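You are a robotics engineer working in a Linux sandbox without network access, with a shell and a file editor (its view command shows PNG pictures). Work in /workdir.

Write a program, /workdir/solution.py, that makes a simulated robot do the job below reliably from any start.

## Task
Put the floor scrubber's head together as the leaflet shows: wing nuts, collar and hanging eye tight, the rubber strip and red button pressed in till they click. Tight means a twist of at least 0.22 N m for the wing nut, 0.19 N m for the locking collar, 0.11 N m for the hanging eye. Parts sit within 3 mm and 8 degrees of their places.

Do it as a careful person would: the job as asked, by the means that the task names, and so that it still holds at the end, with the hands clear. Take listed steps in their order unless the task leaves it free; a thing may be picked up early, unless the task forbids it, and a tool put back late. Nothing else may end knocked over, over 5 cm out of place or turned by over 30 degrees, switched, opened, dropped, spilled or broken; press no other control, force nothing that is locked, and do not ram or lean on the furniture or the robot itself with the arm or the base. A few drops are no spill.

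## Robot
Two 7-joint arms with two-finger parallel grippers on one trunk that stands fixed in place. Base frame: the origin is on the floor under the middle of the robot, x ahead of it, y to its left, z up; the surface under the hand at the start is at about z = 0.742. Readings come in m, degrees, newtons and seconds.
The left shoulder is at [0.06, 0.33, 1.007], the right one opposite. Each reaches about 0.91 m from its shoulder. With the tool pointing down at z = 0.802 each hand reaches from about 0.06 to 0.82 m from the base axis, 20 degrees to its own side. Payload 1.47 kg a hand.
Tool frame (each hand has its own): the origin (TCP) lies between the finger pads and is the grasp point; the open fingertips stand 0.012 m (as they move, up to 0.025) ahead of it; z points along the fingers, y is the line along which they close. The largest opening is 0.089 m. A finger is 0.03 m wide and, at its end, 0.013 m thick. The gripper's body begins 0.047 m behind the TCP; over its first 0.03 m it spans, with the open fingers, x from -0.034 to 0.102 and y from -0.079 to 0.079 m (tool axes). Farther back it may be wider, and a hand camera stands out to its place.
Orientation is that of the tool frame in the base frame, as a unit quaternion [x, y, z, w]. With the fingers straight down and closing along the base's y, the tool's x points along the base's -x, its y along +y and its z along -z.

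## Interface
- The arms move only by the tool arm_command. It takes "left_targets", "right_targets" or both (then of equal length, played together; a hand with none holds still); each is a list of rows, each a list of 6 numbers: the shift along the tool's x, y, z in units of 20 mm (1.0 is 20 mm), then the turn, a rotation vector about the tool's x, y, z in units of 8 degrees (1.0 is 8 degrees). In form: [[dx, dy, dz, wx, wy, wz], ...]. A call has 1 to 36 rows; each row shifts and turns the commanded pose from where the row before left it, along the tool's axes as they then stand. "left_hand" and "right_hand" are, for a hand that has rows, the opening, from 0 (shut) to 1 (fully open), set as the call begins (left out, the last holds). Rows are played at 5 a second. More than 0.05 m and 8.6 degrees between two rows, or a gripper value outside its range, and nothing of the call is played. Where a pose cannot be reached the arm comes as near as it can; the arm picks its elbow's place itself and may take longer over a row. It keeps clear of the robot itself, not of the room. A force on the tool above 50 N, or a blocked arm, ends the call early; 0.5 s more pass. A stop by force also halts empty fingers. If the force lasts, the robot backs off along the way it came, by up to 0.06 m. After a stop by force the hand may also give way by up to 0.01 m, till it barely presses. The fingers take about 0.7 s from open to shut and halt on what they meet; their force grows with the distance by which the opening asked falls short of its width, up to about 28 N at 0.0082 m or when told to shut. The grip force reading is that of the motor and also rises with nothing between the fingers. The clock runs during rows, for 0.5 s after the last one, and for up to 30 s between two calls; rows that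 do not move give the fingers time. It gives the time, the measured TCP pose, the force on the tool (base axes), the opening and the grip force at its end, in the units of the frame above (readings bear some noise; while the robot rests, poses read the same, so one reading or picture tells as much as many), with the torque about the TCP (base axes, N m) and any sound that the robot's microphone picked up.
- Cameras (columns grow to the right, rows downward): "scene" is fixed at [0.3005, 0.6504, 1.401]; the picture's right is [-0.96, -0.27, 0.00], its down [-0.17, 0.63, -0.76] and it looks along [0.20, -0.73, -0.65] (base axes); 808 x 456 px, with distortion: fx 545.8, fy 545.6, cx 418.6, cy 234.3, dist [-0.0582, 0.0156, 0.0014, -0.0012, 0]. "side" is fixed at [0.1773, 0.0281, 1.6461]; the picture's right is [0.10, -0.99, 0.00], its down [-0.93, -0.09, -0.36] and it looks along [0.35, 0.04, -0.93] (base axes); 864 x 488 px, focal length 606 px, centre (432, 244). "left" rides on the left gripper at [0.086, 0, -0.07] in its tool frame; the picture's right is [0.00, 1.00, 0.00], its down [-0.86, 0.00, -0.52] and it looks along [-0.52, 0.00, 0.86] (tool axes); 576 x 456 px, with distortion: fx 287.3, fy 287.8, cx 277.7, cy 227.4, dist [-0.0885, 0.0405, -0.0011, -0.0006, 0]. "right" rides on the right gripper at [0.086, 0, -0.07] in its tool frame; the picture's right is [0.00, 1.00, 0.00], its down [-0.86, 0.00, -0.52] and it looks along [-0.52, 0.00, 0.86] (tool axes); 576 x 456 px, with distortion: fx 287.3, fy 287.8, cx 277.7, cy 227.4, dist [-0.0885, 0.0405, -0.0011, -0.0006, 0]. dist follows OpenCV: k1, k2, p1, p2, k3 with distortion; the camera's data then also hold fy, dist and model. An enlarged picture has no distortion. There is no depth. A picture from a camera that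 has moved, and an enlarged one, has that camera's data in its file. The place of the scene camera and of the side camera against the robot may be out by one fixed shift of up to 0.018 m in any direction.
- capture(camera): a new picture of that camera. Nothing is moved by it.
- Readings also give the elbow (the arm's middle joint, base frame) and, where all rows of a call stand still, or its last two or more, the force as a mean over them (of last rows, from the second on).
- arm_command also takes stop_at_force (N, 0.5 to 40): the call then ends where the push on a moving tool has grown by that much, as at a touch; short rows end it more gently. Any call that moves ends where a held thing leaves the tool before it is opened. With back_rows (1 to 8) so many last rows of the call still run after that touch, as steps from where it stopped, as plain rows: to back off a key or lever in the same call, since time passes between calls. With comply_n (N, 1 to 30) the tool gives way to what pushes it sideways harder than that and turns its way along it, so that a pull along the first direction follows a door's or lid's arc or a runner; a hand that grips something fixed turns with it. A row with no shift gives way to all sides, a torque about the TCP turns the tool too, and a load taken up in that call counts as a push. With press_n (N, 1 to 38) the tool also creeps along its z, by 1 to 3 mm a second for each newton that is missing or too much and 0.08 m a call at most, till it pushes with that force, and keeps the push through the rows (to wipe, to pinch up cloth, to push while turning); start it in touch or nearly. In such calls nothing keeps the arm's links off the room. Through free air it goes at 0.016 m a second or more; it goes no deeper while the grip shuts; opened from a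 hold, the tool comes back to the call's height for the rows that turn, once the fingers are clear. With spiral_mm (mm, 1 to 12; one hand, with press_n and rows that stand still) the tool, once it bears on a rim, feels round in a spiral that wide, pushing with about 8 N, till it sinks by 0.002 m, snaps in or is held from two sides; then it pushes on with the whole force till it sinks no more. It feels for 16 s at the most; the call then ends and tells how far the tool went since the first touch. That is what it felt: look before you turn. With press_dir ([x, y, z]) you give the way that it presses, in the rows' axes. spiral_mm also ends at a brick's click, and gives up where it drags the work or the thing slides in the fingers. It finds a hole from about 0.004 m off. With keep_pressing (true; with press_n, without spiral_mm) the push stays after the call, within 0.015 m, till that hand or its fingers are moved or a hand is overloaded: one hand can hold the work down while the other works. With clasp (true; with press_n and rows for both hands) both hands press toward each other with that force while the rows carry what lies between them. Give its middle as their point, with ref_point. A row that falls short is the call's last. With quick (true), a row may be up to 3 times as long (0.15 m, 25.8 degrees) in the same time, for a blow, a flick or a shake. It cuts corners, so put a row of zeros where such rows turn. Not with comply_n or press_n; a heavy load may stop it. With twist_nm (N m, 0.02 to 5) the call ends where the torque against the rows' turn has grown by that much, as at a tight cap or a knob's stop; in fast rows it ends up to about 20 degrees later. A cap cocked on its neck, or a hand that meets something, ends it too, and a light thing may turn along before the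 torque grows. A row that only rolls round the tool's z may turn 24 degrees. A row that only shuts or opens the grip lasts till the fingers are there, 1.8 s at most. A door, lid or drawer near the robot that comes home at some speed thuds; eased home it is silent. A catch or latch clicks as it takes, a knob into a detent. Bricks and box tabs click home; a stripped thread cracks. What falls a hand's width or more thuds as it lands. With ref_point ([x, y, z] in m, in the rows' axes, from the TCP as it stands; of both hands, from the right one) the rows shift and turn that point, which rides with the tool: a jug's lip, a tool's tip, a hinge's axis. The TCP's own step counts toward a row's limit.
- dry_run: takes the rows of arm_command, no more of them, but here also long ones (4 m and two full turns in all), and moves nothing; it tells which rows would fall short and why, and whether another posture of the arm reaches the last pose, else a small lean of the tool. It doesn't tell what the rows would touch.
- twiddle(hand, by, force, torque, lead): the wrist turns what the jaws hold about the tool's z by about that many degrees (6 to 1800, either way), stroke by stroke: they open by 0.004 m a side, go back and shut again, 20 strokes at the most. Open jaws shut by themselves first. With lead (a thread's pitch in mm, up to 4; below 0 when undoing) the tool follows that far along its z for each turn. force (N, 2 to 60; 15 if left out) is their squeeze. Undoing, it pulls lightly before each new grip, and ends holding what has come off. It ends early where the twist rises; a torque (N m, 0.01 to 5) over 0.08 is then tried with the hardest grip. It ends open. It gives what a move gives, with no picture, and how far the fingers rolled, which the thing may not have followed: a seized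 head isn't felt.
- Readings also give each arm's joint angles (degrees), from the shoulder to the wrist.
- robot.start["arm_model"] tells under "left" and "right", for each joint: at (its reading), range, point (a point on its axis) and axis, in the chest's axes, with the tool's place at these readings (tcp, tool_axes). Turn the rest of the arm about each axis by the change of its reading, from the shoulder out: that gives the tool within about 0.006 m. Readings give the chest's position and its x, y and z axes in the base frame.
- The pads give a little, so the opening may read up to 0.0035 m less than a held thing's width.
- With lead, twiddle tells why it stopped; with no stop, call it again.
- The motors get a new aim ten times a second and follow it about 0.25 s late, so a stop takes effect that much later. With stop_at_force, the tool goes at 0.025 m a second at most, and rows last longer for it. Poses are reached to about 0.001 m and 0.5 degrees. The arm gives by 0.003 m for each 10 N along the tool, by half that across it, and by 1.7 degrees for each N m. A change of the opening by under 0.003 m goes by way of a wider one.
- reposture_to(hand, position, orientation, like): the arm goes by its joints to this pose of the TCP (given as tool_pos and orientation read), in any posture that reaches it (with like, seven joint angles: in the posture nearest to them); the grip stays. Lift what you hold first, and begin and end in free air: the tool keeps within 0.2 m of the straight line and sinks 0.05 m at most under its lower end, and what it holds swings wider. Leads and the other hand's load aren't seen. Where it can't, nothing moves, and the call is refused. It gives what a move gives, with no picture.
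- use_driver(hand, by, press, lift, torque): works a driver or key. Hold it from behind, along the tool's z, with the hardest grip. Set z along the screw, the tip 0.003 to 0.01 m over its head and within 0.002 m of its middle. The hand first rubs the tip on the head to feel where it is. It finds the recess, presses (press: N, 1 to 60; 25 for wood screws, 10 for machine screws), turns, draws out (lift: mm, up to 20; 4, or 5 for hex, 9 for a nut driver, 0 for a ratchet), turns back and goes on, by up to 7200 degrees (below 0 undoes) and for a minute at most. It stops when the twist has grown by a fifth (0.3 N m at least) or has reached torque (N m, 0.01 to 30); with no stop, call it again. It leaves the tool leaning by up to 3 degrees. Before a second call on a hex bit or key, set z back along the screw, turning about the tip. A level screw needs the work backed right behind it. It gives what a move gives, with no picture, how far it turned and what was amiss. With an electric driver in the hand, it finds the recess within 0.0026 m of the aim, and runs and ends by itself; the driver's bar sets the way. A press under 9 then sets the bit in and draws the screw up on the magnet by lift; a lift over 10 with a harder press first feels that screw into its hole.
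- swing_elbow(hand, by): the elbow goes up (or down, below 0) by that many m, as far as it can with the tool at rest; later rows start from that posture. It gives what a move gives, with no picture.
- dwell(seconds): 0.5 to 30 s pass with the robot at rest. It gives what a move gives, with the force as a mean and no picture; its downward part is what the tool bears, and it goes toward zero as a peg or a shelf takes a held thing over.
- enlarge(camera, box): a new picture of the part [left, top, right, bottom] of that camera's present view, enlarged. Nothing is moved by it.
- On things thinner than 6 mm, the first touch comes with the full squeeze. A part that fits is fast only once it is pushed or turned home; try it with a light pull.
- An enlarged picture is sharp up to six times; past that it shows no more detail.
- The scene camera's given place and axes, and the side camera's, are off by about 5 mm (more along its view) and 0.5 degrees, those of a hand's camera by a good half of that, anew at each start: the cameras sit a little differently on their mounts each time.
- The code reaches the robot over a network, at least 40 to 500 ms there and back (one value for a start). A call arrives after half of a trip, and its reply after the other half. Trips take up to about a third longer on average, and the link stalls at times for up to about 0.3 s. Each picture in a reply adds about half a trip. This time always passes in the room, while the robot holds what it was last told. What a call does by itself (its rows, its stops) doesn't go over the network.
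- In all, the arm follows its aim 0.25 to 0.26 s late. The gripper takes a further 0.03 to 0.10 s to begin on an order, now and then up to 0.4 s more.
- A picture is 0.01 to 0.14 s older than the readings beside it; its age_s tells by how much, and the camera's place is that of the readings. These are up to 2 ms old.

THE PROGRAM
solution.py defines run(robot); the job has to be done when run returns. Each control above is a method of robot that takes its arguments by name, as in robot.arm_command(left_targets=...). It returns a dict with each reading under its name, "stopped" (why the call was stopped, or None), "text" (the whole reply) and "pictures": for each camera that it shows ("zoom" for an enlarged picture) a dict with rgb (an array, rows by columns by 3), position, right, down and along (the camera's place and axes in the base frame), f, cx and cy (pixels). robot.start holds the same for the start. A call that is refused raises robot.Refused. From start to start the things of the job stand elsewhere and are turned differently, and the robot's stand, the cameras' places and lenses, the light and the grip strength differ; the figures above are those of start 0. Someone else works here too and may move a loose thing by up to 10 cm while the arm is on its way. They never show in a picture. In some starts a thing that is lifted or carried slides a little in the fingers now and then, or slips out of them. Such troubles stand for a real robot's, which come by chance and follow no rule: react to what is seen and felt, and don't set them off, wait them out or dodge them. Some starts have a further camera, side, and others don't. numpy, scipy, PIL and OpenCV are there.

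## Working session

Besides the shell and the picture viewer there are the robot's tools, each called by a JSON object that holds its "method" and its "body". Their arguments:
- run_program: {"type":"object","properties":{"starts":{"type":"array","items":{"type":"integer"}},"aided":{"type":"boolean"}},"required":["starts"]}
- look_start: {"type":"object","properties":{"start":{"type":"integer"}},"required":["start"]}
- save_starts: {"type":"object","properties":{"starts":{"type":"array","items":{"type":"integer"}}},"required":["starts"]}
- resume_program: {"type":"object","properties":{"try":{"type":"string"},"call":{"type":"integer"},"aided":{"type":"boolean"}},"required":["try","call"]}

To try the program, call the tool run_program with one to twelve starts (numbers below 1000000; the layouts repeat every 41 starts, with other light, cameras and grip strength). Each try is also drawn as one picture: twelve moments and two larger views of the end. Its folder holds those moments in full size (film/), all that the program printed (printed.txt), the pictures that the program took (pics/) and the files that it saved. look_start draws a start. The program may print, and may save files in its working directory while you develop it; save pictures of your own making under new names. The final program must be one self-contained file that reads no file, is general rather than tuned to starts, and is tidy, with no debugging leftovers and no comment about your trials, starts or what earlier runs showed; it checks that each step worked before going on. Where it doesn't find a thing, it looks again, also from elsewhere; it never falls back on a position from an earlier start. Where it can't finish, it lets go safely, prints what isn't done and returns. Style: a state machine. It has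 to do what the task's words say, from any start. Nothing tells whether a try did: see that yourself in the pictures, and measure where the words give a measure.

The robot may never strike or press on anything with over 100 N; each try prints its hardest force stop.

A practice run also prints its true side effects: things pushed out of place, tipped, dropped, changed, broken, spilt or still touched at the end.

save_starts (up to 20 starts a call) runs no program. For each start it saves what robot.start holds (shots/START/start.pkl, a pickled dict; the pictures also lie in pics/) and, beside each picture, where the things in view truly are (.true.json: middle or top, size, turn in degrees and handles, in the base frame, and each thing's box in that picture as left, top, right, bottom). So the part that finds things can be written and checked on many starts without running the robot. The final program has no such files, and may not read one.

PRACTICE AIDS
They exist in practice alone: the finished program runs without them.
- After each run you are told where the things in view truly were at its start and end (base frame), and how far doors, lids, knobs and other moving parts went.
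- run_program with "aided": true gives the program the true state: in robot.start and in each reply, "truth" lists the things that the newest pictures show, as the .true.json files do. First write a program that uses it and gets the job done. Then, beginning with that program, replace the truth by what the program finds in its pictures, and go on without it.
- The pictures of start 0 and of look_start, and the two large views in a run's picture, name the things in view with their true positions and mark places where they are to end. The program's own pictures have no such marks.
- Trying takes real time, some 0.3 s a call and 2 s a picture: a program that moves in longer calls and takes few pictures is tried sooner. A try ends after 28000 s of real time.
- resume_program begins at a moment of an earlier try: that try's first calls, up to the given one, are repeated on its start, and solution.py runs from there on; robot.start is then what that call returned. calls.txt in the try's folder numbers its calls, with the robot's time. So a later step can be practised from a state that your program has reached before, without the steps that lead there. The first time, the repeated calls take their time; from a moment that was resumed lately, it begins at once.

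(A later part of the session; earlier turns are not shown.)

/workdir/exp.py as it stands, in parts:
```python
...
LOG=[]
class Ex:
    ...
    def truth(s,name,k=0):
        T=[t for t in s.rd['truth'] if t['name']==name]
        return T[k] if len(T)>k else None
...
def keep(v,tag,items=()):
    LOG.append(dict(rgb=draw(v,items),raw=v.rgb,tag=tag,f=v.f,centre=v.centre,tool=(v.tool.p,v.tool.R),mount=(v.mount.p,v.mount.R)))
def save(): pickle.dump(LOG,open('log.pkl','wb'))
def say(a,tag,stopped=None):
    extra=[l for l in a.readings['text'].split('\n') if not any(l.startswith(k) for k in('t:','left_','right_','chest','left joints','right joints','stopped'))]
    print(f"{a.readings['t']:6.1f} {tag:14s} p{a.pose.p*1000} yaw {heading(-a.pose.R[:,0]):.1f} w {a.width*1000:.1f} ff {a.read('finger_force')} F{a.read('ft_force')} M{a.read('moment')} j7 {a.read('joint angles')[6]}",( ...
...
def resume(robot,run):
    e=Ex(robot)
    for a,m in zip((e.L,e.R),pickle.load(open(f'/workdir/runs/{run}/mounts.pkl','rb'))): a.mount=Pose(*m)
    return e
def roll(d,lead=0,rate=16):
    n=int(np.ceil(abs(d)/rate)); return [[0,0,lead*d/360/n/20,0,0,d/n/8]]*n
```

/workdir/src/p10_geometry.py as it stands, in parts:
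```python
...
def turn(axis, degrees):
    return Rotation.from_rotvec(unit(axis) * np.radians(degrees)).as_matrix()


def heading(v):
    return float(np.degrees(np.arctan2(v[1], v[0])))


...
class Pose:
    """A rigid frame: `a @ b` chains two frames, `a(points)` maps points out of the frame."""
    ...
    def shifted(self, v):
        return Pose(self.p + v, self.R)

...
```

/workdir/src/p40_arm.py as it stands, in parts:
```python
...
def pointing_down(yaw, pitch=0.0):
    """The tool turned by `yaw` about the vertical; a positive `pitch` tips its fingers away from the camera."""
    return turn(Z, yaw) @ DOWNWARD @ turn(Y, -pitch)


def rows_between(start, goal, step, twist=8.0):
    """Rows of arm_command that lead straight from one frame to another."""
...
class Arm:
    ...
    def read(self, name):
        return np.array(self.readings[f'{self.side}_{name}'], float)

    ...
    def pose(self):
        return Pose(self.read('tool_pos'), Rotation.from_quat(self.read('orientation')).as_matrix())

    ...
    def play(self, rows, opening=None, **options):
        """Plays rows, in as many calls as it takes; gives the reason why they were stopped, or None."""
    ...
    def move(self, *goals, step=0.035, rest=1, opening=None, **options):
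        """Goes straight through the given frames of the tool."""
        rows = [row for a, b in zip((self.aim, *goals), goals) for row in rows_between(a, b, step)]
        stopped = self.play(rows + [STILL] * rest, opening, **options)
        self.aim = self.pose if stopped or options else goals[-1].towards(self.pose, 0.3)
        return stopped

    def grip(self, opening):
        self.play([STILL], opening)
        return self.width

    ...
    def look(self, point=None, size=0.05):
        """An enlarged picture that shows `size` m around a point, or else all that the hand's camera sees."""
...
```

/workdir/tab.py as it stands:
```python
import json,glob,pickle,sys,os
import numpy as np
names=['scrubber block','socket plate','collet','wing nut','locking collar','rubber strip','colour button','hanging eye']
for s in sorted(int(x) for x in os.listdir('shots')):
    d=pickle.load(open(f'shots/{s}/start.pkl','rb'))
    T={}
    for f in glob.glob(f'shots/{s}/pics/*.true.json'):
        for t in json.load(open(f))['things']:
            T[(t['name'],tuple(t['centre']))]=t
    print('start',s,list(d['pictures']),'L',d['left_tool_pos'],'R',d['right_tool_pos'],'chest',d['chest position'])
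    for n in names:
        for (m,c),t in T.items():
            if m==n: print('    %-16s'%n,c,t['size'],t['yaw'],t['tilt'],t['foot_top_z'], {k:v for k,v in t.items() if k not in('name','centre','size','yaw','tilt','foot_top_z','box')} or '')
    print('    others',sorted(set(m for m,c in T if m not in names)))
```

```bash
cd /workdir; cat src/p30_vision.py; cat src/p40_arm.py; cat exp.py; cat dev.py; cat solution.py; cat show.py
```

```text
# ---------------------------------------------------------------- pictures and model fitting

class View:
    """An undistorted picture, with the tool's frame when it was taken and the camera's frame on the tool."""

    def __init__(self, picture, tool, mount):
        self.tool, self.mount = tool, mount
        self.rgb = picture['rgb']
        self.f, self.centre = picture['f'], np.array([picture['cx'], picture['cy']]) - 0.5
        self.size = np.array(self.rgb.shape[1::-1])
        self.blind = []
        self._slopes = None

    @property
    def camera(self):
        return self.tool @ self.mount

    def project(self, points):
        q = self.camera.inv(points)
        return q[..., :2] / np.maximum(q[..., 2:], 1e-3) * self.f + self.centre

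    def rays(self, pixels):
        q = (np.asarray(pixels, float) - self.centre) / self.f
        return np.concatenate([q, np.ones_like(q[..., :1])], -1) @ self.camera.R.T

    def on_level(self, pixels, z):
        rays, eye = self.rays(pixels), self.camera.p
        return eye + rays * (z - eye[2]) / rays[..., 2:]

    def scale(self, point):
        """Pixels for each metre at that point."""
        return self.f / max(self.camera.inv(point)[2], 0.02)

    def sees(self, points, others=()):
        """Which points lie in the picture, hidden neither by the fingers nor by other (shape, pose) pairs."""
        pixels = self.project(points)
        seen = np.all((pixels > 3) & (pixels < self.size - 4), axis=-1)
        for shape, pose in [*self.blind, *others]:
            if seen.any():
                seen[seen] = ~shape.hides(pose.inv(self.camera.p), pose.inv(points[seen]))
        return seen

    def slopes(self):
        """Colour gradients along the columns and rows, of the logarithm so that shade matters little."""
        if self._slopes is None:
            image = cv2.GaussianBlur(np.log(self.rgb.astype(np.float32) + 25), (0, 0), 0.8)
            self._slopes = [cv2.Scharr(image, -1, dx, 1 - dx, scale=1 / 32) for dx in (1, 0)]
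        return self._slopes

    def contour(self, shape, pose, others=()):
        """The shape's visible edge points: indices, pixels and normals in the picture."""
        index = shape.outline(pose.inv(self.camera.p))
        index = index[self.sees(pose(shape.points[index]), others)]
        pixels = self.project(pose(shape.points[index]))
        along = self.project(pose(shape.points[index] + shape.tangents[index] * 1e-4)) - pixels
        return index, pixels, unit(along[:, ::-1] * [1, -1])

    def edge_profiles(self, pixels, normals, reach):
        """How clearly an edge crosses each normal (0 to 1, and raw), pixel by pixel to both sides."""
        steps = np.arange(-reach, reach + 1)
        line = pixels[:, None] + steps[:, None] * normals[:, None]
        tangents = normals[:, ::-1] * [1, -1]
        gx, gy = (sum(cv2.remap(g, (line + k * tangents[:, None]).astype(np.float32), None, cv2.INTER_LINEAR)
                      for k in (-1.5, 0, 1.5)) / 3 for g in self.slopes())
        across = np.linalg.norm(gx * normals[:, None, :1] + gy * normals[:, None, 1:], axis=2)
        whole = np.sqrt((gx ** 2 + gy ** 2).sum(2)) + 1e-6
        return across ** 2 / (across ** 2 + EDGE_CONTRAST ** 2) * (across / whole) ** 8, across

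    def edge_offsets(self, pixels, normals, spread):
        """For each contour point the way to the likeliest edge, in pixels, and how clear that edge is."""
        reach = int(np.ceil(2.5 * spread)) + 1
        clear, raw = self.edge_profiles(pixels, normals, reach)
        steps = np.arange(1 - reach, reach)
        before, here, after = raw[:, :-2], raw[:, 1:-1], raw[:, 2:]
        merit = clear[:, 1:-1] * ((here >= before) & (here > after))
        best = (merit * here ** 0.25 * np.exp(-0.5 * (steps / spread) ** 2)).argmax(1)
        pick = np.arange(len(pixels)), best
        fine = 0.5 * (before - after)[pick] / np.minimum((before - 2 * here + after)[pick], -1e-9)
        return steps[best] + np.clip(fine, -0.5, 0.5), merit[pick]


EDGE_CONTRAST = 0.025
FREE = np.eye(6)
LEVEL = FREE[[0, 1, 5]]
UPRIGHT = FREE[[0, 1, 2, 5]]


def measure_edges(view, shape, pose, spread, others=()):
    """Matches of a shape's contour with the picture: points, pixels' normals, offsets in pixels and weights."""
    index, pixels, normals = view.contour(shape, pose, others)
    if len(index) < 5:
        return None
    spread = max(spread * view.scale(pose(shape.centre)), 1.2)
    offsets, clear = view.edge_offsets(pixels, normals, spread)
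    return pose(shape.points[index]), normals, offsets, clear / (1 + (offsets / spread) ** 2) ** 2


def pixel_slopes(view, points, normals):
    """How far each contour pixel moves along its normal for a shift of its point."""
    camera = view.camera
    q = camera.inv(points)
    inner = np.c_[normals, -np.einsum('ij,ij->i', normals, q[:, :2]) / q[:, 2]]
    return (inner * view.f / q[:, 2:]) @ camera.R.T


def fit(shape, pose, views, freedom=FREE, spreads=(2.0, 1.2, 0.7, 0.4, 0.25, 0.15), others=()):
    """Draws the shape onto the edges in the views; `freedom` lists the ways in which it may move."""
    basis = np.array(freedom, float).T * np.repeat([1, 1 / shape.radius], 3)[:, None]
    for spread in np.repeat(spreads, 2):
        centre = pose(shape.centre)
        H, g = np.zeros((6, 6)), np.zeros(6)
        for view in views:
            found = measure_edges(view, shape, pose, spread * MM, others)
            if found:
                points, normals, offsets, weights = found
                slopes = pixel_slopes(view, points, normals)
                J = np.c_[slopes, np.cross(points - centre, slopes)]
                H += J.T @ (J * weights[:, None])
                g += J.T @ (offsets * weights)
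        H = basis.T @ H @ basis
        step = basis @ np.linalg.solve(H + np.eye(len(H)) * (1e-3 * np.trace(H) / len(H) + 1), basis.T @ g)
        pose = pose.turned(Rotation.from_rotvec(step[3:]).as_matrix(), centre).shifted(step[:3])
    return pose


def agreement(shape, pose, views, others=(), slack=0.2 * MM):
    """The share of the shape's visible contour that lies on edges in the views."""
    merits = []
    for view in views:
        index, pixels, normals = view.contour(shape, pose, others)
        if len(index) >= 5:
            spread = max(slack * view.scale(pose(shape.centre)), 1.0)
            offsets, clear = view.edge_offsets(pixels, normals, spread)
            merits.append(clear * np.exp(-0.5 * (offsets / spread) ** 2))
    return float(np.concatenate(merits).sum() / max(sum(map(len, merits)), 40)) if merits else 0.0


def calibrate(shape, pose, views, spreads=(3.0, 2.0, 1.2, 0.7, 0.4, 0.25, 0.15)):
    """Fits a level shape and the camera's frame on the tool together; gives both."""
    mount = first = views[0].mount
    scale = np.r_[np.full(3, 3 * MM), 0.05, np.full(3, 3 * MM), np.full(3, 0.004)]
    for spread in np.repeat(spreads, 2):
        H, g = np.zeros((10, 10)), np.zeros(10)
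        for view in views:
            found = measure_edges(view, shape, pose, spread * MM)
            if found:
                points, normals, offsets, weights = found
                slopes = pixel_slopes(view, points, normals)
                J = np.c_[slopes, np.cross(points - pose.p, slopes)[:, 2], -slopes @ view.tool.R,
                          -np.cross(points - view.camera.p, slopes) @ view.tool.R] * scale
                H += J.T @ (J * weights[:, None])
                g += J.T @ (offsets * weights)
        drift = np.r_[np.zeros(4), mount.p - first.p, Rotation.from_matrix(mount.R @ first.R.T).as_rotvec()] / scale
        step = scale * np.linalg.solve(H + 20 * np.eye(10), g - 20 * drift)
        pose, mount = pose.nudged(np.r_[step[:3], 0, 0, step[3]]), mount.nudged(step[4:])
        for view in views:
            view.mount = mount
    return pose, mount


# ---------------------------------------------------------------- arms

FULL_OPENING = 0.089
DOWNWARD = np.diag([-1.0, 1.0, -1.0])
STILL = [0.0] * 6


def pointing_down(yaw, pitch=0.0):
    """The tool turned by `yaw` about the vertical; a positive `pitch` tips its fingers away from the camera."""
    return turn(Z, yaw) @ DOWNWARD @ turn(Y, -pitch)


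def rows_between(start, goal, step, twist=8.0):
    """Rows of arm_command that lead straight from one frame to another."""
    distance, degrees = start.gap(goal)
    count = max(1, int(np.ceil(max(distance / step, degrees / twist) - 1e-6)))
    spin = Rotation.from_matrix(start.R.T @ goal.R).as_rotvec(degrees=True) / count / 8
    return [np.r_[start.towards(goal, i / count).R.T @ (goal.p - start.p) / count / 0.02, spin].tolist()
            for i in range(count)]


class Arm:
    """One arm with its gripper and hand camera."""

    def __init__(self, robot, side, readings):
        self.robot, self.side, self.readings = robot, side, readings
        self.aim = self.pose
        picture = self.lens = robot.start['pictures'][side]
        axes = Rotation.from_matrix(np.array([picture['right'], picture['down'], picture['along']]).T).as_matrix()
        self.mount = self.pose.inv @ Pose(picture['position'], axes)

    def read(self, name):
        return np.array(self.readings[f'{self.side}_{name}'], float)

    @property
    def pose(self):
        return Pose(self.read('tool_pos'), Rotation.from_quat(self.read('orientation')).as_matrix())

    @property
    def width(self):
        return float(self.read('gripper_width'))

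    def call(self, control, **arguments):
        reply = getattr(self.robot, control)(**arguments)
        self.readings.update(reply)
        return reply

    def play(self, rows, opening=None, **options):
        """Plays rows, in as many calls as it takes; gives the reason why they were stopped, or None."""
        if opening is not None:
            options[f'{self.side}_hand'] = float(np.clip(opening / FULL_OPENING, 0, 1))
        for first in range(0, len(rows), 36):
            stopped = self.call('arm_command', **{f'{self.side}_targets': rows[first:first + 36]}, **options)['stopped']
            if stopped:
                return stopped
        return None

    def move(self, *goals, step=0.035, rest=1, opening=None, **options):
        """Goes straight through the given frames of the tool."""
        rows = [row for a, b in zip((self.aim, *goals), goals) for row in rows_between(a, b, step)]
        stopped = self.play(rows + [STILL] * rest, opening, **options)
        self.aim = self.pose if stopped or options else goals[-1].towards(self.pose, 0.3)
        return stopped

    def grip(self, opening):
        self.play([STILL], opening)
        return self.width

    def rest(self, seconds=0.5):
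        self.call('dwell', seconds=seconds)
        return self.read('mean force')

    def look(self, point=None, size=0.05):
        """An enlarged picture that shows `size` m around a point, or else all that the hand's camera sees."""
        height, width = self.lens['rgb'].shape[:2]
        middle, half = np.array([width, height]) / 2, np.array([width, height]) / 2
        if point is not None:
            q = (self.pose @ self.mount).inv(point)
            depth = max(q[2], 0.03)
            ray = q[:2] / depth
            bend = 1 + self.lens['dist'][0] * (ray @ ray) + self.lens['dist'][1] * (ray @ ray) ** 2
            half = half * np.clip(size * self.lens['f'] / depth / height, 1 / 6, 1)
            middle = np.clip(ray * bend * self.lens['f'] + [self.lens['cx'], self.lens['cy']], half, 2 * middle - half)
        box = np.r_[middle - half, middle + half].round(2).tolist()
        view = View(self.call('enlarge', camera=self.side, box=box)['pictures']['zoom'], self.pose, self.mount)
        view.blind = [(FINGER, view.tool @ finger) for finger in fingers(self.width)]
        return view
"""helpers for aided experiments"""
from dev import *
LOG=[]
class Ex:
    def __init__(s,robot):
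        s.r=robot; s.rd=dict(robot.start)
        if 'pictures' not in robot.start or 'left' not in robot.start['pictures']:
            robot.start['pictures']=pickle.load(open('/workdir/shots/0/start.pkl','rb'))['pictures']
        s.L=Arm(robot,'left',s.rd); s.R=Arm(robot,'right',s.rd)
    def truth(s,name,k=0):
        T=[t for t in s.rd['truth'] if t['name']==name]
        return T[k] if len(T)>k else None
    def prior(s,name,k=0,dz=0):
        t=s.truth(name,k); return Pose([*t['centre'][:2],t['foot_top_z'][0]+dz],turn(Z,t['yaw']))
def keep(v,tag,items=()):
    LOG.append(dict(rgb=draw(v,items),raw=v.rgb,tag=tag,f=v.f,centre=v.centre,tool=(v.tool.p,v.tool.R),mount=(v.mount.p,v.mount.R)))
def save(): pickle.dump(LOG,open('log.pkl','wb'))
def say(a,tag,stopped=None):
    extra=[l for l in a.readings['text'].split('\n') if not any(l.startswith(k) for k in('t:','left_','right_','chest','left joints','right joints','stopped'))]
    print(f"{a.readings['t']:6.1f} {tag:14s} p{a.pose.p*1000} yaw {heading(-a.pose.R[:,0]):.1f} w {a.width*1000:.1f} ff {a.read('finger_force')} F{a.read('ft_force')} M{a.read('moment')} j7 {a.read('joint angles')[6]}",(stopped or '')[:110],extra or '',flush=True)
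def yaw_to(a,p,yaw,cur,pitch=0,**k):
    n=int(abs(yaw-cur)//90)+1; p0=a.aim.p
    return a.move(*[Pose(p0+(np.array(p)-p0)*(i+1)/n,pointing_down(cur+(yaw-cur)*(i+1)/n,pitch if i==n-1 else 0)) for i in range(n)],**k)
def calib(a,B,sg):
    V=[];cur=0
    for yaw,pitch in((20,15),(90,-10),(180,0)):
        R=pointing_down(sg*yaw,pitch); c=B([-sg*0.03,0,0])
        yaw_to(a,c-R@[0.02,0,0.11],sg*yaw,cur,pitch); cur=sg*yaw; a.rest()
        V+=[a.look(B([x,0,0]),0.1) for x in(-sg*0.095,sg*0.05)]
    B,a.mount=calibrate(BLOCK,B,V)
    print('calib',a.side,pstr(B),(NOM.inv@a.mount).p*1000,Rotation.from_matrix((NOM.inv@a.mount).R).as_rotvec()*1000,[round(agreement(BLOCK,B,[v]),2) for v in V])
    for v in V: keep(v,'cal',[(BLOCK,B)])
    return B
def resume(robot,run):
    e=Ex(robot)
    for a,m in zip((e.L,e.R),pickle.load(open(f'/workdir/runs/{run}/mounts.pkl','rb'))): a.mount=Pose(*m)
    return e
def roll(d,lead=0,rate=16):
    n=int(np.ceil(abs(d)/rate)); return [[0,0,lead*d/360/n/20,0,0,d/n/8]]*n
"""dev helper: execs all src parts into this namespace"""
import glob,pickle,sys,os,time
for _f in sorted(glob.glob('/workdir/src/p*.py')): exec(compile(open(_f).read(),_f,'exec'))
from show import sheet
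np.set_printoptions(precision=2,suppress=True,linewidth=170)
def draw(view,items,others=()):
    im=view.rgb.copy()
    for k,(shape,pose) in enumerate(items):
        i,px,n=view.contour(shape,pose,others)
        for a in px: cv2.circle(im,tuple(int(x) for x in np.round(a*16)),16,[(0,255,255),(255,0,255),(0,255,0),(255,255,0)][k%4],-1,cv2.LINE_AA,4)
    return im
_c,_s=np.cos(np.radians(31.17)),np.sin(np.radians(31.17))
NOM=Pose([0.086,0,-0.07],np.array([[0,1,0],[-_c,0,-_s],[-_s,0,_c]]).T)
def mountx(x): return NOM@Pose(np.array(x[3:])*MM,Rotation.from_rotvec(np.array(x[:3])*MM).as_matrix())
def pstr(p): return f"{p.p*1000} yaw {heading(p.R[:,0]):.1f} tilt {angle(p.axis,Z):.1f}"
import sys; sys.path.insert(0,'/workdir')
from exp import *
def run(robot):
    e=resume(robot,'008_start26'); L,R=e.L,e.R
    top=np.array([0.582,0.156,0.816])
    def shot(t):
        v=L.look(top,0.05); keep(v,t); print('     ',[(t['centre'],t['yaw']) for t in (e.truth('wing nut'),e.truth('scrubber block'))])
    for k in range(2):
        t=time.time(); r=L.call('twiddle',hand='left',by=360,lead=1,torque=0.28); say(L,'twiddle',r['stopped']); print(r['stopped'],time.time()-t); shot('t')
    save()
import pickle,sys,numpy as np,cv2
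def sheet(ims,out,cols=4,scale=1.0,labels=None):
    h=max(i.shape[0] for i in ims);w=max(i.shape[1] for i in ims)
    rows=(len(ims)+cols-1)//cols
    M=np.zeros((h*rows,w*cols,3),np.uint8)
    for k,i in enumerate(ims):
        y,x=(k//cols)*h,(k%cols)*w
        M[y:y+i.shape[0],x:x+i.shape[1]]=i
        if labels: cv2.putText(M,str(labels[k]),(x+4,y+int(18/scale)),0,0.55/scale,(255,255,0),max(1,int(1.5/scale)))
    if scale!=1: M=cv2.resize(M,None,fx=scale,fy=scale,interpolation=cv2.INTER_AREA)
    cv2.imwrite(out,M[...,::-1])
if __name__=='__main__':
    L=pickle.load(open(sys.argv[1],'rb'))
    tags=sys.argv[2].split(',')
    idx=[i for t in tags for i,p in enumerate(L) if p['tag']==t or str(i)==t]
    sheet([L[i]['rgb'] for i in idx],sys.argv[5] if len(sys.argv)>5 else 'v/a.png',int(sys.argv[3]),float(sys.argv[4]),[f"{i} {L[i]['tag']}" for i in idx])
```

```bash
cd /workdir; ls runs runs/012* runs/011* start0/pics; cat runs/012*/printed.txt; cat runs/011*/printed.txt | head -60; python tab.py | head -80
```

```text
runs:
002_start1
004_start0
005_start0
006_start0
007_start0
008_start26
009_start26
010_start26
011_start26
012_start26

runs/011_start26:
calls.txt
film
film.png
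log.pkl
pics
printed.txt
solution.py

runs/012_start26:
calls.txt
film
film.png
log.pkl
pics
printed.txt
solution.py

start0/pics:
000_left.json
000_left.png
000_right.json
000_right.png
000_scene.json
000_scene.png
000_side.json
000_side.png
 277.3 twiddle        p[578.3 153.4 829.6] yaw 73.3 w 12.2 ff 23.3 F[-1.1  0.   0.7] M[-0.02 -0.02 -0.02] j7 -78.7 the grip shut on nothing ['fingers rolled: 121.0', 'strokes: 2']
the grip shut on nothing 17.727725505828857
      [([0.578, 0.153, 0.811], -121.0), ([0.587, 0.093, 0.78], -88.0)]
 316.0 twiddle        p[574.5 152.8 833. ] yaw 132.4 w 39.6 ff 0.1 F[ 0.2 -0.7  0.1] M[0.02 0.02 0.04] j7 -23.8 the twist at the wrist rose to the torque asked for ['heard: thud', 'fingers rolled: 128.0', 'strokes: 5']
the twist at the wrist rose to the torque asked for 29.55526566505432
      [([0.571, 0.156, 0.811], 147.0), ([0.54, 0.104, 0.78], -128.0)]
 140.1 twiddle        p[584.6 153.6 833.6] yaw 4.9 w 50.3 ff 0.0 F[ 0.2  0.  -0.2] M[ 0.01  0.02 -0.01] j7 -146.5  ['fingers rolled: 360.0', 'strokes: 3']
      {'name': 'wing nut', 'centre': [0.586, 0.154, 0.815], 'size': [0.034, 0.014, 0.02], 'yaw': -86.0, 'tilt': 0, 'foot_top_z': [0.805, 0.825]} {'name': 'scrubber block', 'centre': [0.596, 0.095, 0.78], 'size': [0.27, 0.058, 0.072], 'yaw': -87.0, 'tilt': 0, 'foot_top_z': [0.744, 0.816]}
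 167.8 twiddle        p[584.1 154.1 832.6] yaw 4.9 w 50.3 ff 0.0 F[ 0.9  0.2 -0.2] M[ 0.02  0.02 -0.01] j7 -144.5  ['fingers rolled: 360.0', 'strokes: 3']
      {'name': 'wing nut', 'centre': [0.585, 0.155, 0.814], 'size': [0.034, 0.014, 0.02], 'yaw': -86.0, 'tilt': 0, 'foot_top_z': [0.804, 0.824]} {'name': 'scrubber block', 'centre': [0.595, 0.095, 0.78], 'size': [0.27, 0.058, 0.072], 'yaw': -87.0, 'tilt': 0, 'foot_top_z': [0.744, 0.816]}
 195.3 twiddle        p[583.7 154.1 832.2] yaw 5.2 w 50.3 ff 0.1 F[-0.5  0.1  0.5] M[ 0.05  0.   -0.02] j7 -143.0  ['fingers rolled: 360.0', 'strokes: 3']
      {'name': 'wing nut', 'centre': [0.584, 0.155, 0.813], 'size': [0.034, 0.014, 0.02], 'yaw': -85.0, 'tilt': 0, 'foot_top_z': [0.803, 0.823]} {'name': 'scrubber block', 'centre': [0.594, 0.095, 0.78], 'size': [0.27, 0.058, 0.072], 'yaw': -88.0, 'tilt': 0, 'foot_top_z': [0.744, 0.816]}
 222.7 twiddle        p[583.2 154.6 831.9] yaw 5.2 w 50.3 ff 0.0 F[ 0.4 -0.6  1.1] M[-0.01 -0.02 -0.01] j7 -142.2  ['fingers rolled: 360.0', 'strokes: 3']
      {'name': 'wing nut', 'centre': [0.583, 0.155, 0.812], 'size': [0.034, 0.014, 0.02], 'yaw': -84.0, 'tilt': 0, 'foot_top_z': [0.802, 0.822]} {'name': 'scrubber block', 'centre': [0.593, 0.095, 0.78], 'size': [0.27, 0.058, 0.072], 'yaw': -87.0, 'tilt': 0, 'foot_top_z': [0.744, 0.816]}
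 250.2 twiddle        p[582.6 155.6 832. ] yaw 5.2 w 50.3 ff 0.0 F[ 0.9 -0.5  0.2] M[-0.03  0.04 -0.02] j7 -141.9  ['fingers rolled: 360.0', 'strokes: 3']
      {'name': 'wing nut', 'centre': [0.582, 0.156, 0.811], 'size': [0.034, 0.014, 0.02], 'yaw': -83.0, 'tilt': 0, 'foot_top_z': [0.801, 0.821]} {'name': 'scrubber block', 'centre': [0.592, 0.096, 0.78], 'size': [0.27, 0.058, 0.072], 'yaw': -87.0, 'tilt': 0, 'foot_top_z': [0.744, 0.816]}
start 0 ['scene', 'right', 'left', 'side'] L [0.4167, 0.2017, 1.0387] R [0.4299, -0.1718, 1.0784] chest [0.0002, 0.0001, 1.0072]
    scrubber block   (0.593, 0.029, 0.78) [0.27, 0.058, 0.072] -88.0 0 [0.744, 0.816] 
    socket plate     (0.504, 0.17, 0.766) [0.148, 0.034, 0.044] -87.0 0 [0.744, 0.788] 
    collet           (0.526, 0.054, 0.755) [0.03, 0.03, 0.021] -95.0 0 [0.744, 0.765] 
    wing nut         (0.519, 0.286, 0.752) [0.034, 0.014, 0.02] 131.0 22 [0.737, 0.767] 
    wing nut         (0.463, -0.052, 0.754) [0.034, 0.014, 0.02] -107.0 0 [0.744, 0.764] 
    locking collar   (0.522, -0.036, 0.755) [0.04, 0.04, 0.022] -93.0 0 [0.744, 0.766] 
    rubber strip     (0.66, 0.14, 0.76) [0.2, 0.006, 0.032] -90.0 0 [0.744, 0.776] 
    colour button    (0.655, -0.084, 0.753) [0.018, 0.018, 0.018] 175.0 0 [0.744, 0.762] 
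    hanging eye      (0.612, -0.16, 0.763) [0.027, 0.012, 0.037] -98.0 0 [0.744, 0.781] 
    others ['new washer', 'rail post', 'short peg']
start 1 ['scene', 'right', 'left', 'side'] L [0.4295, 0.1726, 1.0232] R [0.4791, -0.1299, 1.0492] chest [0.0001, 0.0, 1.007]
    scrubber block   (0.641, 0.033, 0.78) [0.27, 0.058, 0.072] -84.0 0 [0.744, 0.816] 
    socket plate     (0.562, 0.131, 0.766) [0.148, 0.034, 0.044] -88.0 0 [0.744, 0.788] 
    collet           (0.706, 0.24, 0.755) [0.03, 0.03, 0.021] 121.0 0 [0.744, 0.765] 
    wing nut         (0.699, 0.289, 0.754) [0.034, 0.014, 0.02] -3.0 0 [0.744, 0.764] 
    wing nut         (0.708, -0.058, 0.754) [0.034, 0.014, 0.02] -86.0 0 [0.744, 0.764] 
    locking collar   (0.554, -0.034, 0.755) [0.04, 0.04, 0.022] -27.0 0 [0.744, 0.766] 
    rubber strip     (0.71, 0.09, 0.76) [0.2, 0.006, 0.032] -90.0 0 [0.744, 0.776] 
    colour button    (0.513, 0.111, 0.753) [0.018, 0.018, 0.018] 49.0 0 [0.744, 0.762] 
    hanging eye      (0.603, -0.194, 0.763) [0.027, 0.012, 0.037] 11.0 0 [0.744, 0.781] 
    others ['cross handle', 'new washer', 'rail post', 'short peg']
start 2 ['scene', 'right', 'left', 'side'] L [0.3962, 0.2393, 1.0706] R [0.4411, -0.1401, 1.0356] chest [0.0001, -0.0, 1.0068]
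    scrubber block   (0.594, 0.047, 0.78) [0.27, 0.058, 0.072] -91.0 0 [0.744, 0.816] 
    socket plate     (0.505, 0.166, 0.766) [0.148, 0.034, 0.044] -92.0 0 [0.744, 0.788] 
    collet           (0.599, 0.33, 0.755) [0.03, 0.03, 0.021] 87.0 0 [0.744, 0.765] 
    wing nut         (0.586, 0.222, 0.754) [0.034, 0.014, 0.02] -21.0 0 [0.744, 0.764] 
    wing nut         (0.542, -0.134, 0.754) [0.034, 0.014, 0.02] 46.0 0 [0.744, 0.764] 
    locking collar   (0.498, 0.03, 0.755) [0.04, 0.04, 0.022] -35.0 0 [0.744, 0.766] 
    rubber strip     (0.66, 0.14, 0.76) [0.2, 0.006, 0.032] -90.0 0 [0.744, 0.776] 
    colour button    (0.476, -0.117, 0.753) [0.018, 0.018, 0.018] -62.0 0 [0.744, 0.762] 
    hanging eye      (0.493, -0.032, 0.763) [0.027, 0.012, 0.037] 73.0 0 [0.744, 0.781] 
    others ['cross handle', 'rail post', 'short peg']
start 3 ['scene', 'right', 'left', 'side'] L [0.3693, 0.1299, 1.0797] R [0.4261, -0.1806, 1.0599] chest [-0.0001, 0.0, 1.0069]
    scrubber block   (0.64, -0.047, 0.78) [0.27, 0.058, 0.072] -84.0 0 [0.744, 0.816] 
    socket plate     (0.548, 0.078, 0.766) [0.148, 0.034, 0.044] -89.0 0 [0.744, 0.788] 
    collet           (0.611, 0.128, 0.755) [0.03, 0.03, 0.021] 11.0 0 [0.744, 0.765] 
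    wing nut         (0.664, 0.227, 0.754) [0.034, 0.014, 0.02] 14.0 0 [0.744, 0.764] 
    wing nut         (0.545, -0.085, 0.754) [0.034, 0.014, 0.02] 132.0 0 [0.744, 0.764] 
    locking collar   (0.595, -0.236, 0.755) [0.04, 0.04, 0.022] 35.0 0 [0.744, 0.766] 
    rubber strip     (0.71, 0.04, 0.76) [0.2, 0.006, 0.032] -90.0 0 [0.744, 0.776] 
    colour button    (0.559, -0.138, 0.753) [0.018, 0.018, 0.018] 169.0 0 [0.744, 0.762] 
    hanging eye      (0.688, -0.219, 0.763) [0.027, 0.012, 0.037] 128.0 0 [0.744, 0.781] 
    others ['new washer', 'rail post', 'short peg']
start 4 ['scene', 'right', 'left', 'side'] L [0.3726, 0.1209, 1.0976] R [0.596, -0.2908, 1.0047] chest [0.0001, -0.0001, 1.007]
    scrubber block   (0.684, 0.034, 0.78) [0.27, 0.058, 0.072] 86.0 0 [0.744, 0.816] 
    socket plate     (0.598, 0.098, 0.766) [0.148, 0.034, 0.044] -91.0 0 [0.744, 0.788] 
    collet           (0.662, -0.174, 0.755) [0.03, 0.03, 0.021] -177.0 0 [0.744, 0.765] 
    wing nut         (0.73, 0.288, 0.754) [0.034, 0.014, 0.02] -46.0 0 [0.744, 0.764] 
    wing nut         (0.747, -0.107, 0.754) [0.034, 0.014, 0.02] -88.0 0 [0.744, 0.764] 
    locking collar   (0.588, -0.034, 0.755) [0.04, 0.04, 0.022] -36.0 0 [0.744, 0.766] 
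    rubber strip     (0.76, 0.09, 0.76) [0.2, 0.006, 0.032] -90.0 0 [0.744, 0.776] 
    colour button    (0.706, -0.15, 0.753) [0.018, 0.018, 0.018] 51.0 0 [0.744, 0.762] 
    hanging eye      (0.588, -0.153, 0.763) [0.027, 0.012, 0.037] 113.0 0 [0.744, 0.781] 
    others ['cloth rail', 'rail post', 'short peg']
start 5 ['scene', 'right', 'left', 'side'] L [0.3836, 0.0779, 1.0979] R [0.4179, -0.1988, 1.0329] chest [0.0, 0.0, 1.007]
    scrubber block   (0.583, 0.001, 0.78) [0.27, 0.058, 0.072] -88.0 0 [0.744, 0.816] 
    socket plate     (0.512, 0.13, 0.766) [0.148, 0.034, 0.044] -90.0 0 [0.744, 0.788] 
    collet           (0.47, -0.163, 0.755) [0.03, 0.03, 0.021] -72.0 0 [0.744, 0.765] 
    wing nut         (0.636, 0.318, 0.754) [0.034, 0.014, 0.02] -128.0 0 [0.744, 0.764] 
    wing nut         (0.497, -0.234, 0.75) [0.034, 0.014, 0.02] 87.0 0 [0.74, 0.76] 
    locking collar   (0.617, 0.183, 0.755) [0.04, 0.04, 0.022] 98.0 0 [0.744, 0.766] 
    rubber strip     (0.66, 0.09, 0.76) [0.2, 0.006, 0.032] -90.0 0 [0.744, 0.776] 
    colour button    (0.544, -0.185, 0.753) [0.018, 0.018, 0.018] -90.0 90 [0.74, 0.765] 
    hanging eye      (0.61, -0.161, 0.763) [0.027, 0.012, 0.037] 170.0 0 [0.744, 0.781] 
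    others ['cloth rail', 'rail post', 'short peg']
start 6 ['scene', 'right', 'left', 'side'] L [0.4578, 0.2261, 1.0747] R [0.3759, -0.11, 1.0828] chest [0.0, -0.0, 1.0069]
    scrubber block   (0.593, 0.105, 0.78) [0.27, 0.058, 0.072] -90.0 0 [0.744, 0.816] 
    socket plate     (0.505, 0.225, 0.766) [0.148, 0.034, 0.044] -92.0 0 [0.744, 0.788] 
    collet           (0.653, 0.046, 0.755) [0.03, 0.03, 0.021] 168.0 0 [0.744, 0.765] 
    wing nut         (0.525, 0.126, 0.754) [0.034, 0.014, 0.02] 2.0 0 [0.744, 0.764] 
    wing nut         (0.578, -0.07, 0.754) [0.034, 0.014, 0.02] -42.0 0 [0.744, 0.764] 
    locking collar   (0.512, 0.017, 0.755) [0.04, 0.04, 0.022] 71.0 0 [0.744, 0.766] 
    rubber strip     (0.66, 0.19, 0.76) [0.2, 0.006, 0.032] -90.0 0 [0.744, 0.776] 
    colour button    (0.647, -0.064, 0.753) [0.018, 0.018, 0.018] 92.0 0 [0.744, 0.762] 
    hanging eye      (0.531, -0.079, 0.763) [0.027, 0.012, 0.037] 36.0 0 [0.744, 0.781] 
    others ['new washer', 'rail post', 'short peg']
start 7 ['scene', 'right', 'left', 'side'] L [0.4301, 0.1705, 1.0443] R [0.4191, -0.1965, 1.0367] chest [-0.0002, -0.0001, 1.007]
    scrubber block   (0.601, 0.054, 0.78) [0.27, 0.058, 0.072] -90.0 0 [0.744, 0.816] 
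    socket plate     (0.512, 0.18, 0.766) [0.148, 0.034, 0.044] -90.0 0 [0.744, 0.788] Traceback (most recent call last):
  File "/workdir/tab.py", line 13, in <module>
    if m==n: print('    %-16s'%n,c,t['size'],t['yaw'],t['tilt'],t['foot_top_z'], {k:v for k,v in t.items() if k not in('name','centre','size','yaw','tilt','foot_top_z','box')} or '')
             ~~~~~^^^^^^^^^^^^^^^^^^^^^^^^^^^^^^^^^^^^^^^^^^^^^^^^^^^^^^^^^^^^^^^^^^^^^^^^^^^^^^^^^^^^^^^^^^^^^^^^^^^^^^^^^^^^^^^^^^^^^^^^^^^^^^^^^^^^^^^^^^^^^^^^^^^^^^^^^^^^^^^^^^^^
BrokenPipeError: [Errno 32] Broken pipe
```

View /workdir/start0/pics/000_scene.png

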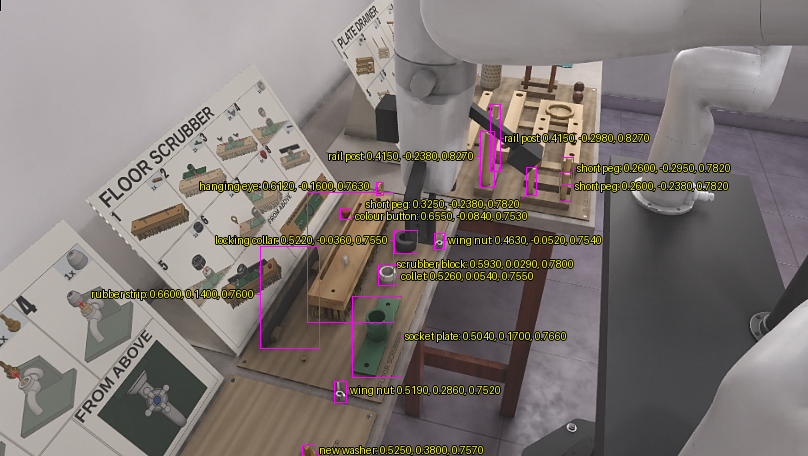

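View /workdir/start0/pics/000_side.png

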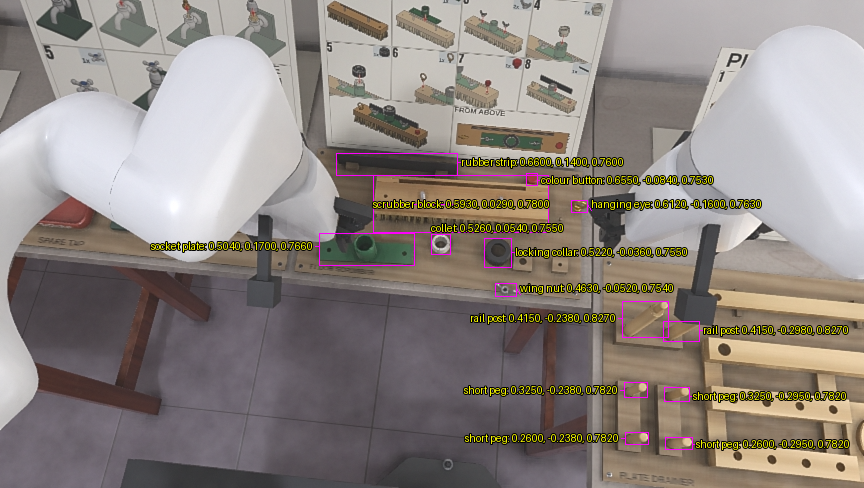

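```bash
cd /workdir
cat >> exp.py <<'E'
def twist(a,n=4):
    m=[]
    for i in range(n):
        a.play([STILL]); m.append(a.read('moment')@a.pose.axis)
    return float(np.mean(m))
def hold_pose(B,end,x=0.12,lean=50,z=-0.002):
    inward=-end*B.R[:,0]
    return Pose(B([end*x,0,z]),pointing_down(heading(-inward),-lean))
E
cat > solution.py <<'E'
import sys; sys.path.insert(0,'/workdir')
from exp import *
def run(robot):
    e=resume(robot,'008_start26'); L,R=e.L,e.R
    B=Pose([.592,.096,.796],turn(Z,-87))
    top=np.array([0.582,0.156,0.816])
    def shot(t):
        v=L.look(top,0.05); keep(v,t); print('     ',[(t['centre'],t['yaw']) for t in (e.truth('wing nut'),e.truth('scrubber block'))])
    say(R,'start'); say(L,'start')
    H=hold_pose(B,1)
    print(robot.dry_run(right_targets=rows_between(R.pose,H,1,90))['text'])
    s=R.move(H.shifted([0,-0.03,0.1]),opening=0.072); say(R,'above',s)
    v=R.look(); keep(v,'hold')
    s=R.move(H,step=0.02); say(R,'at',s)
    R.grip(0); say(R,'grip')
    v=R.look(); keep(v,'hold')
    shot('t')
    s=L.play(roll(-180,rate=22)+[STILL]); L.aim=L.pose; say(L,'back',s); shot('t')
    L.grip(0); say(L,'grip')
    print(L.readings['text'])
    for k in range(40):
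        s=L.play(roll(5,1)+[STILL]); say(L,'roll',s); 
        m=twist(L,3); print('        twist %.3f'%m, R.read('ft_force'),R.read('moment'))
        if k%4==3: shot('t')
        if s or 'crack' in L.readings['text'] or L.width<0.028: break
    shot('t')
    for c in('scene','side'):
        try: LOG.append(dict(rgb=robot.capture(camera=c)['pictures'][c]['rgb'],tag='s'))
        except Exception as x: print(x)
    save()
E
```

```text
(no output)
```

{"method": "resume_program", "body": {"try": "011_start26", "call": 89, "aided": true}}

```text
start 26: the program ran to its end; ended at 323 s after 85 calls; force stops 0; side effects: scrub block is still touched; scrub nut0 is still touched; picture: runs/013_start26/film.png
truly, at the start (base frame, m): scrubber block middle [0.599, 0.09, 0.78], turned -85.0 degrees; socket plate middle [0.512, 0.186, 0.766], turned -86.0 degrees; collet middle [0.482, 0.069, 0.755], turned 120.0 degrees; wing nut middle [0.601, 0.258, 0.754], turned -29.0 degrees; wing nut middle [0.617, -0.105, 0.754], turned 119.0 degrees; locking collar middle [0.537, 0.309, 0.755], turned -179.0 degrees; rubber strip middle [0.66, 0.14, 0.76], turned -90.0 degrees; colour button middle [0.627, -0.151, 0.753], turned -52.0 degrees; hanging eye middle [0.491, -0.129, 0.763], turned 24.0 degrees; rail post middle [0.415, -0.238, 0.827], turned -90.0 degrees; rail post middle [0.415, -0.298, 0.827], turned -90.0 degrees; short peg middle [0.325, -0.238, 0.782], turned -90.0 degrees; short peg middle [0.325, -0.295, 0.782], turned -90.0 degrees; short peg middle [0.26, -0.238, 0.782], turned -90.0 degrees; new washer middle [0.525, 0.38, 0.757], turned -90.0 degrees; short peg middle [0.26, -0.295, 0.782], turned -90.0 degrees
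truly, at the end (base frame, m): scrubber block middle [0.59, 0.095, 0.78], turned -86.0 degrees; socket plate middle [0.583, 0.094, 0.818], turned -87.0 degrees; collet middle [0.482, 0.069, 0.755], turned 120.0 degrees; wing nut middle [0.58, 0.154, 0.811], turned -96.0 degrees; locking collar middle [0.537, 0.309, 0.755], turned -179.0 degrees; rubber strip middle [0.66, 0.14, 0.76], turned -90.0 degrees; colour button middle [0.627, -0.151, 0.753], turned -52.0 degrees; hanging eye middle [0.491, -0.129, 0.763], turned 24.0 degrees; floor scrubber leaflet middle [0.786, 0.055, 0.873], turned -90.0 degrees; rail post middle [0.415, -0.238, 0.827], turned -90.0 degrees; rail post middle [0.415, -0.298, 0.827], turned -90.0 degrees; short peg middle [0.325, -0.238, 0.782], turned -90.0 degrees; chrome shroud middle [0.562, 0.515, 0.855], turned -90.0 degrees; tap stand middle [0.56, 0.515, 0.793], turned -90.0 degrees; cross handle middle [0.562, 0.515, 0.888], turned -90.0 degrees; short peg middle [0.325, -0.295, 0.782], turned -90.0 degrees
 830.3] yaw 159.4 w 34.0 ff 23.0 F[0.1 3.3 0.7] M[-0.02  0.11  0.02] j7 1.3  
        twist -0.027 [ 0.7 -1.4  0. ] [ 0.14 -0.06 -0.17]
 281.1 roll           p[579.1 155.  830.3] yaw 154.1 w 34.0 ff 23.1 F[1.8 1.8 0.2] M[-0.03  0.03 -0.02] j7 -3.6  
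        twist 0.024 [-0.6 -3.   0.1] [-0.15  0.24  0.01]
 284.5 roll           p[579.3 155.  830.3] yaw 149.5 w 34.0 ff 23.6 F[0.  3.3 0.1] M[-0.03  0.06 -0.02] j7 -8.0  
        twist -0.046 [-0.3 -3.2 -0.4] [ 0.12 -0.04 -0.18]
 288.0 roll           p[579.3 155.  830.3] yaw 144.5 w 34.0 ff 22.6 F[ 0.7  2.8 -0.3] M[0.02 0.05 0.04] j7 -12.6  
        twist -0.057 [-1.1 -4.1  0.7] [-0.18  0.17  0.24]
      [([0.582, 0.154, 0.811], -123.0), ([0.592, 0.094, 0.78], -87.0)]
 291.7 roll           p[579.5 155.1 830.2] yaw 139.5 w 34.0 ff 22.8 F[0.6 3.4 0.2] M[ 0.03 -0.01  0.04] j7 -17.2  
        twist -0.030 [-1.  -4.   1.3] [-0.11  0.16  0.25]
 295.2 roll           p[579.3 155.5 830. ] yaw 134.5 w 34.0 ff 23.5 F[-0.1  3.7  1.1] M[-0.01  0.04  0.12] j7 -21.7  
        twist -0.003 [-0.8 -3.   0.1] [0.1  0.01 0.15]
 298.7 roll           p[579.2 155.6 830. ] yaw 129.6 w 34.0 ff 22.2 F[ 1.3  3.8 -0.9] M[ 0.04 -0.04  0.07] j7 -26.3  
        twist -0.030 [-0.4 -2.8 -0.2] [ 0.09 -0.1  -0.06]
 302.2 roll           p[579.2 155.8 830. ] yaw 124.5 w 34.0 ff 23.3 F[ 1.2  3.3 -0.9] M[ 0.07 -0.06  0.12] j7 -31.1  
        twist -0.073 [-0.6 -2.9  0.2] [ 0.08 -0.11 -0.13]
      [([0.581, 0.154, 0.811], -142.0), ([0.591, 0.094, 0.78], -87.0)]
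 305.9 roll           p[579.6 154.9 830. ] yaw 119.7 w 34.0 ff 22.9 F[ 0.2  3.7 -0.1] M[-0.04  0.12  0.14] j7 -35.6  
        twist -0.043 [-0.7 -2.3  0.3] [ 0.06 -0.06  0.25]
 309.4 roll           p[579.7 154.3 830. ] yaw 114.1 w 33.4 ff 23.3 F[2.4 2.8 0.5] M[ 0.02 -0.04  0.01] j7 -40.6  
        twist -0.056 [-1.4 -2.8  0.2] [-0.04  0.02 -0.01]
 312.9 roll           p[579.3 153.1 830. ] yaw 109.1 w 33.1 ff 22.9 F[ 0.8  1.7 -0.5] M[ 0.03 -0.07  0.01] j7 -45.4  
        twist 0.073 [-1.  -0.8  0.6] [ 0.13 -0.06  0.4 ]
 316.4 roll           p[579.3 154.  830. ] yaw 104.0 w 32.2 ff 22.5 F[0.8 0.4 0.5] M[ 0.01 -0.05 -0.08] j7 -50.1  
        twist 0.053 [-1.2  0.6 -0.1] [ 0.13 -0.11  0.07]
      [([0.579, 0.155, 0.811], -142.0), ([0.59, 0.095, 0.78], -86.0)]
 320.1 roll           p[579.3 154.3 830. ] yaw 98.9 w 30.8 ff 23.1 F[-1.1 -0.4 -0.2] M[ 0.07 -0.02 -0.16] j7 -54.9  
        twist 0.006 [-1.5 -1.7  0.1] [ 0.12 -0.21  0.1 ]
      [([0.58, 0.154, 0.811], -96.0), ([0.59, 0.095, 0.78], -86.0)]
```

```bash
cd /workdir; cut -c1-220 runs/013_start26/printed.txt | head -60; python show.py runs/013_start26/log.pkl hold,t,s 4 0.6
```

```text
 250.1 start          p[ 399.7 -299.6 1049.4] yaw -90.2 w 88.9 ff 0.0 F[-0.7  0.4  1.5] M[0.01 0.   0.  ] j7 -104.6  ['3.75 times; it has an f, cx and cy of its own']
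 250.1 start          p[578.8 154.  830.4] yaw 4.0 w 50.5 ff 0.0 F[ 0.3 -0.8 -0.6] M[0.03 0.02 0.01] j7 -143.0  ['3.75 times; it has an f, cx and cy of its own']
every row is in reach
 253.7 above          p[598.9 -54.5 893.9] yaw -86.8 w 71.8 ff 0.1 F[-0.1  0.6  0. ] M[-0.02 -0.02 -0.02] j7 -103.2  
 256.0 at             p[597.4 -22.6 794.3] yaw -86.9 w 71.8 ff 0.1 F[-0.6  0.4  0. ] M[-0.06 -0.02  0.  ] j7 -108.6  
 257.7 grip           p[597.5 -22.8 794. ] yaw -87.0 w 58.0 ff 23.2 F[-1.7  2.  -0.1] M[ 0.03 -0.01  0.  ] j7 -108.7  
      [([0.582, 0.155, 0.811], -83.0), ([0.592, 0.095, 0.78], -87.0)]
 261.1 back           p[579.2 154.  830.5] yaw -175.8 w 50.5 ff 0.1 F[-0.3  0.4  0.1] M[-0.02 -0.02  0.01] j7 24.5  
      [([0.582, 0.155, 0.811], -83.0), ([0.592, 0.095, 0.78], -87.0)]
 262.4 grip           p[579.1 154.3 830.3] yaw -175.9 w 34.0 ff 23.0 F[0.2 0.4 0.8] M[ 0.    0.05 -0.03] j7 24.5  
t: 262.4
left_tool_pos: [0.5791, 0.1543, 0.8303]
left_orientation: [0.999, 0.036, 0.001, -0.004]
left_ft_force: [0.2, 0.4, 0.8]
left_mean force: [-0.08, -0.04, -0.23]
left_moment: [0.0, 0.05, -0.03]
left_gripper_width: 0.034
left_finger_force: 23.0
left_joint angles: [16.5, 24.3, 2.6, 108.5, -2.2, 47.4, 24.5]
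left_elbow: [0.2229, 0.2797, 1.2519]
right_tool_pos: [0.5976, -0.0231, 0.794]
right_orientation: [0.623, 0.657, 0.291, -0.309]
right_ft_force: [0.7, 1.0, -0.2]
right_mean force: [-0.38, -0.1, 0.24]
right_moment: [0.16, -0.08, -0.17]
right_gripper_width: 0.058
right_finger_force: 23.0
right_joint angles: [158.9, -50.9, -133.7, 104.0, 30.6, 32.1, -108.5]
right_elbow: [0.3075, -0.3834, 1.163]
left joints allow a turn about the tool's z of: [230.0, -190.0]
chest position: [-0.0002, -0.0002, 1.0071]
chest axes: [[1.0, 0.0, 0.0], [0.0, 1.0, 0.0], [0.0, 0.0, 1.0]]
 263.4 roll           p[579.  154.5 830.3] yaw 179.2 w 34.0 ff 23.0 F[0.1 0.3 0.4] M[-0.02  0.05 -0.04] j7 19.9  
        twist -0.003 [ 0.4 -0.2 -0.3] [ 0.21 -0.13 -0.16]
 266.9 roll           p[579.3 154.6 830.3] yaw 174.4 w 34.0 ff 23.4 F[ 0.2 -0.3  0.2] M[ 0.03 -0.04  0.01] j7 15.3  
        twist -0.003 [-1.2 -0.7  0.7] [-0.16  0.19  0.01]
 270.4 roll           p[579.4 154.8 830.3] yaw 169.1 w 34.0 ff 23.0 F[-1.9  1.7  1.8] M[0.   0.02 0.01] j7 10.3  
        twist 0.007 [ 0.1 -2.4  1.9] [-0.22  0.22 -0.18]
 273.9 roll           p[579.3 154.6 830.3] yaw 164.3 w 34.0 ff 23.1 F[ 0.1  1.2 -0.7] M[ 0.   -0.04  0.05] j7 5.9  
        twist -0.020 [ 0.1 -2.3  0. ] [-0.11  0.15  0.23]
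      [([0.582, 0.154, 0.811], -103.0), ([0.592, 0.095, 0.78], -87.0)]
 277.6 roll           p[579.4 154.8 830.3] yaw 159.4 w 34.0 ff 23.0 F[0.1 3.3 0.7] M[-0.02  0.11  0.02] j7 1.3  
        twist -0.027 [ 0.7 -1.4  0. ] [ 0.14 -0.06 -0.17]
 281.1 roll           p[579.1 155.  830.3] yaw 154.1 w 34.0 ff 23.1 F[1.8 1.8 0.2] M[-0.03  0.03 -0.02] j7 -3.6  
        twist 0.024 [-0.6 -3.   0.1] [-0.15  0.24  0.01]
 284.5 roll           p[579.3 155.  830.3] yaw 149.5 w 34.0 ff 23.6 F[0.  3.3 0.1] M[-0.03  0.06 -0.02] j7 -8.0  
        twist -0.046 [-0.3 -3.2 -0.4] [ 0.12 -0.04 -0.18]
 288.0 roll           p[579.3 155.  830.3] yaw 144.5 w 34.0 ff 22.6 F[ 0.7  2.8 -0.3] M[0.02 0.05 0.04] j7 -12.6  
        twist -0.057 [-1.1 -4.1  0.7] [-0.18  0.17  0.24]
      [([0.582, 0.154, 0.811], -123.0), ([0.592, 0.094, 0.78], -87.0)]
 291.7 roll           p[579.5 155.1 830.2] yaw 139.5 w 34.0 ff 22.8 F[0.6 3.4 0.2] M[ 0.03 -0.01  0.04] j7 -17.2  
        twist -0.030 [-1.  -4.   1.3] [-0.11  0.16  0.25]
 295.2 roll           p[579.3 155.5 830. ] yaw 134.5 w 34.0 ff 23.5 F[-0.1  3.7  1.1] M[-0.01  0.04  0.12] j7 -21.7  
        twist -0.003 [-0.8 -3.   0.1] [0.1  0.01 0.15]
 298.7 roll           p[579.2 155.6 830. ] yaw 129.6 w 34.0 ff 22.2 F[ 1.3  3.8 -0.9] M[ 0.04 -0.04  0.07] j7 -26.3  
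        twist -0.030 [-0.4 -2.8 -0.2] [ 0.09 -0.1  -0.06]
 302.2 roll           p[579.2 155.8 830. ] yaw 124.5 w 34.0 ff 23.3 F[ 1.2  3.3 -0.9] M[ 0.07 -0.06  0.12] j7 -31.1  
        twist -0.073 [-0.6 -2.9  0.2] [ 0.08 -0.11 -0.13]
      [([0.581, 0.154, 0.811], -142.0), ([0.591, 0.094, 0.78], -87.0)]
 305.9 roll           p[579.6 154.9 830. ] yaw 119.7 w 34.0 ff 22.9 F[ 0.2  3.7 -0.1] M[-0.04  0.12  0.14] j7 -35.6  
```

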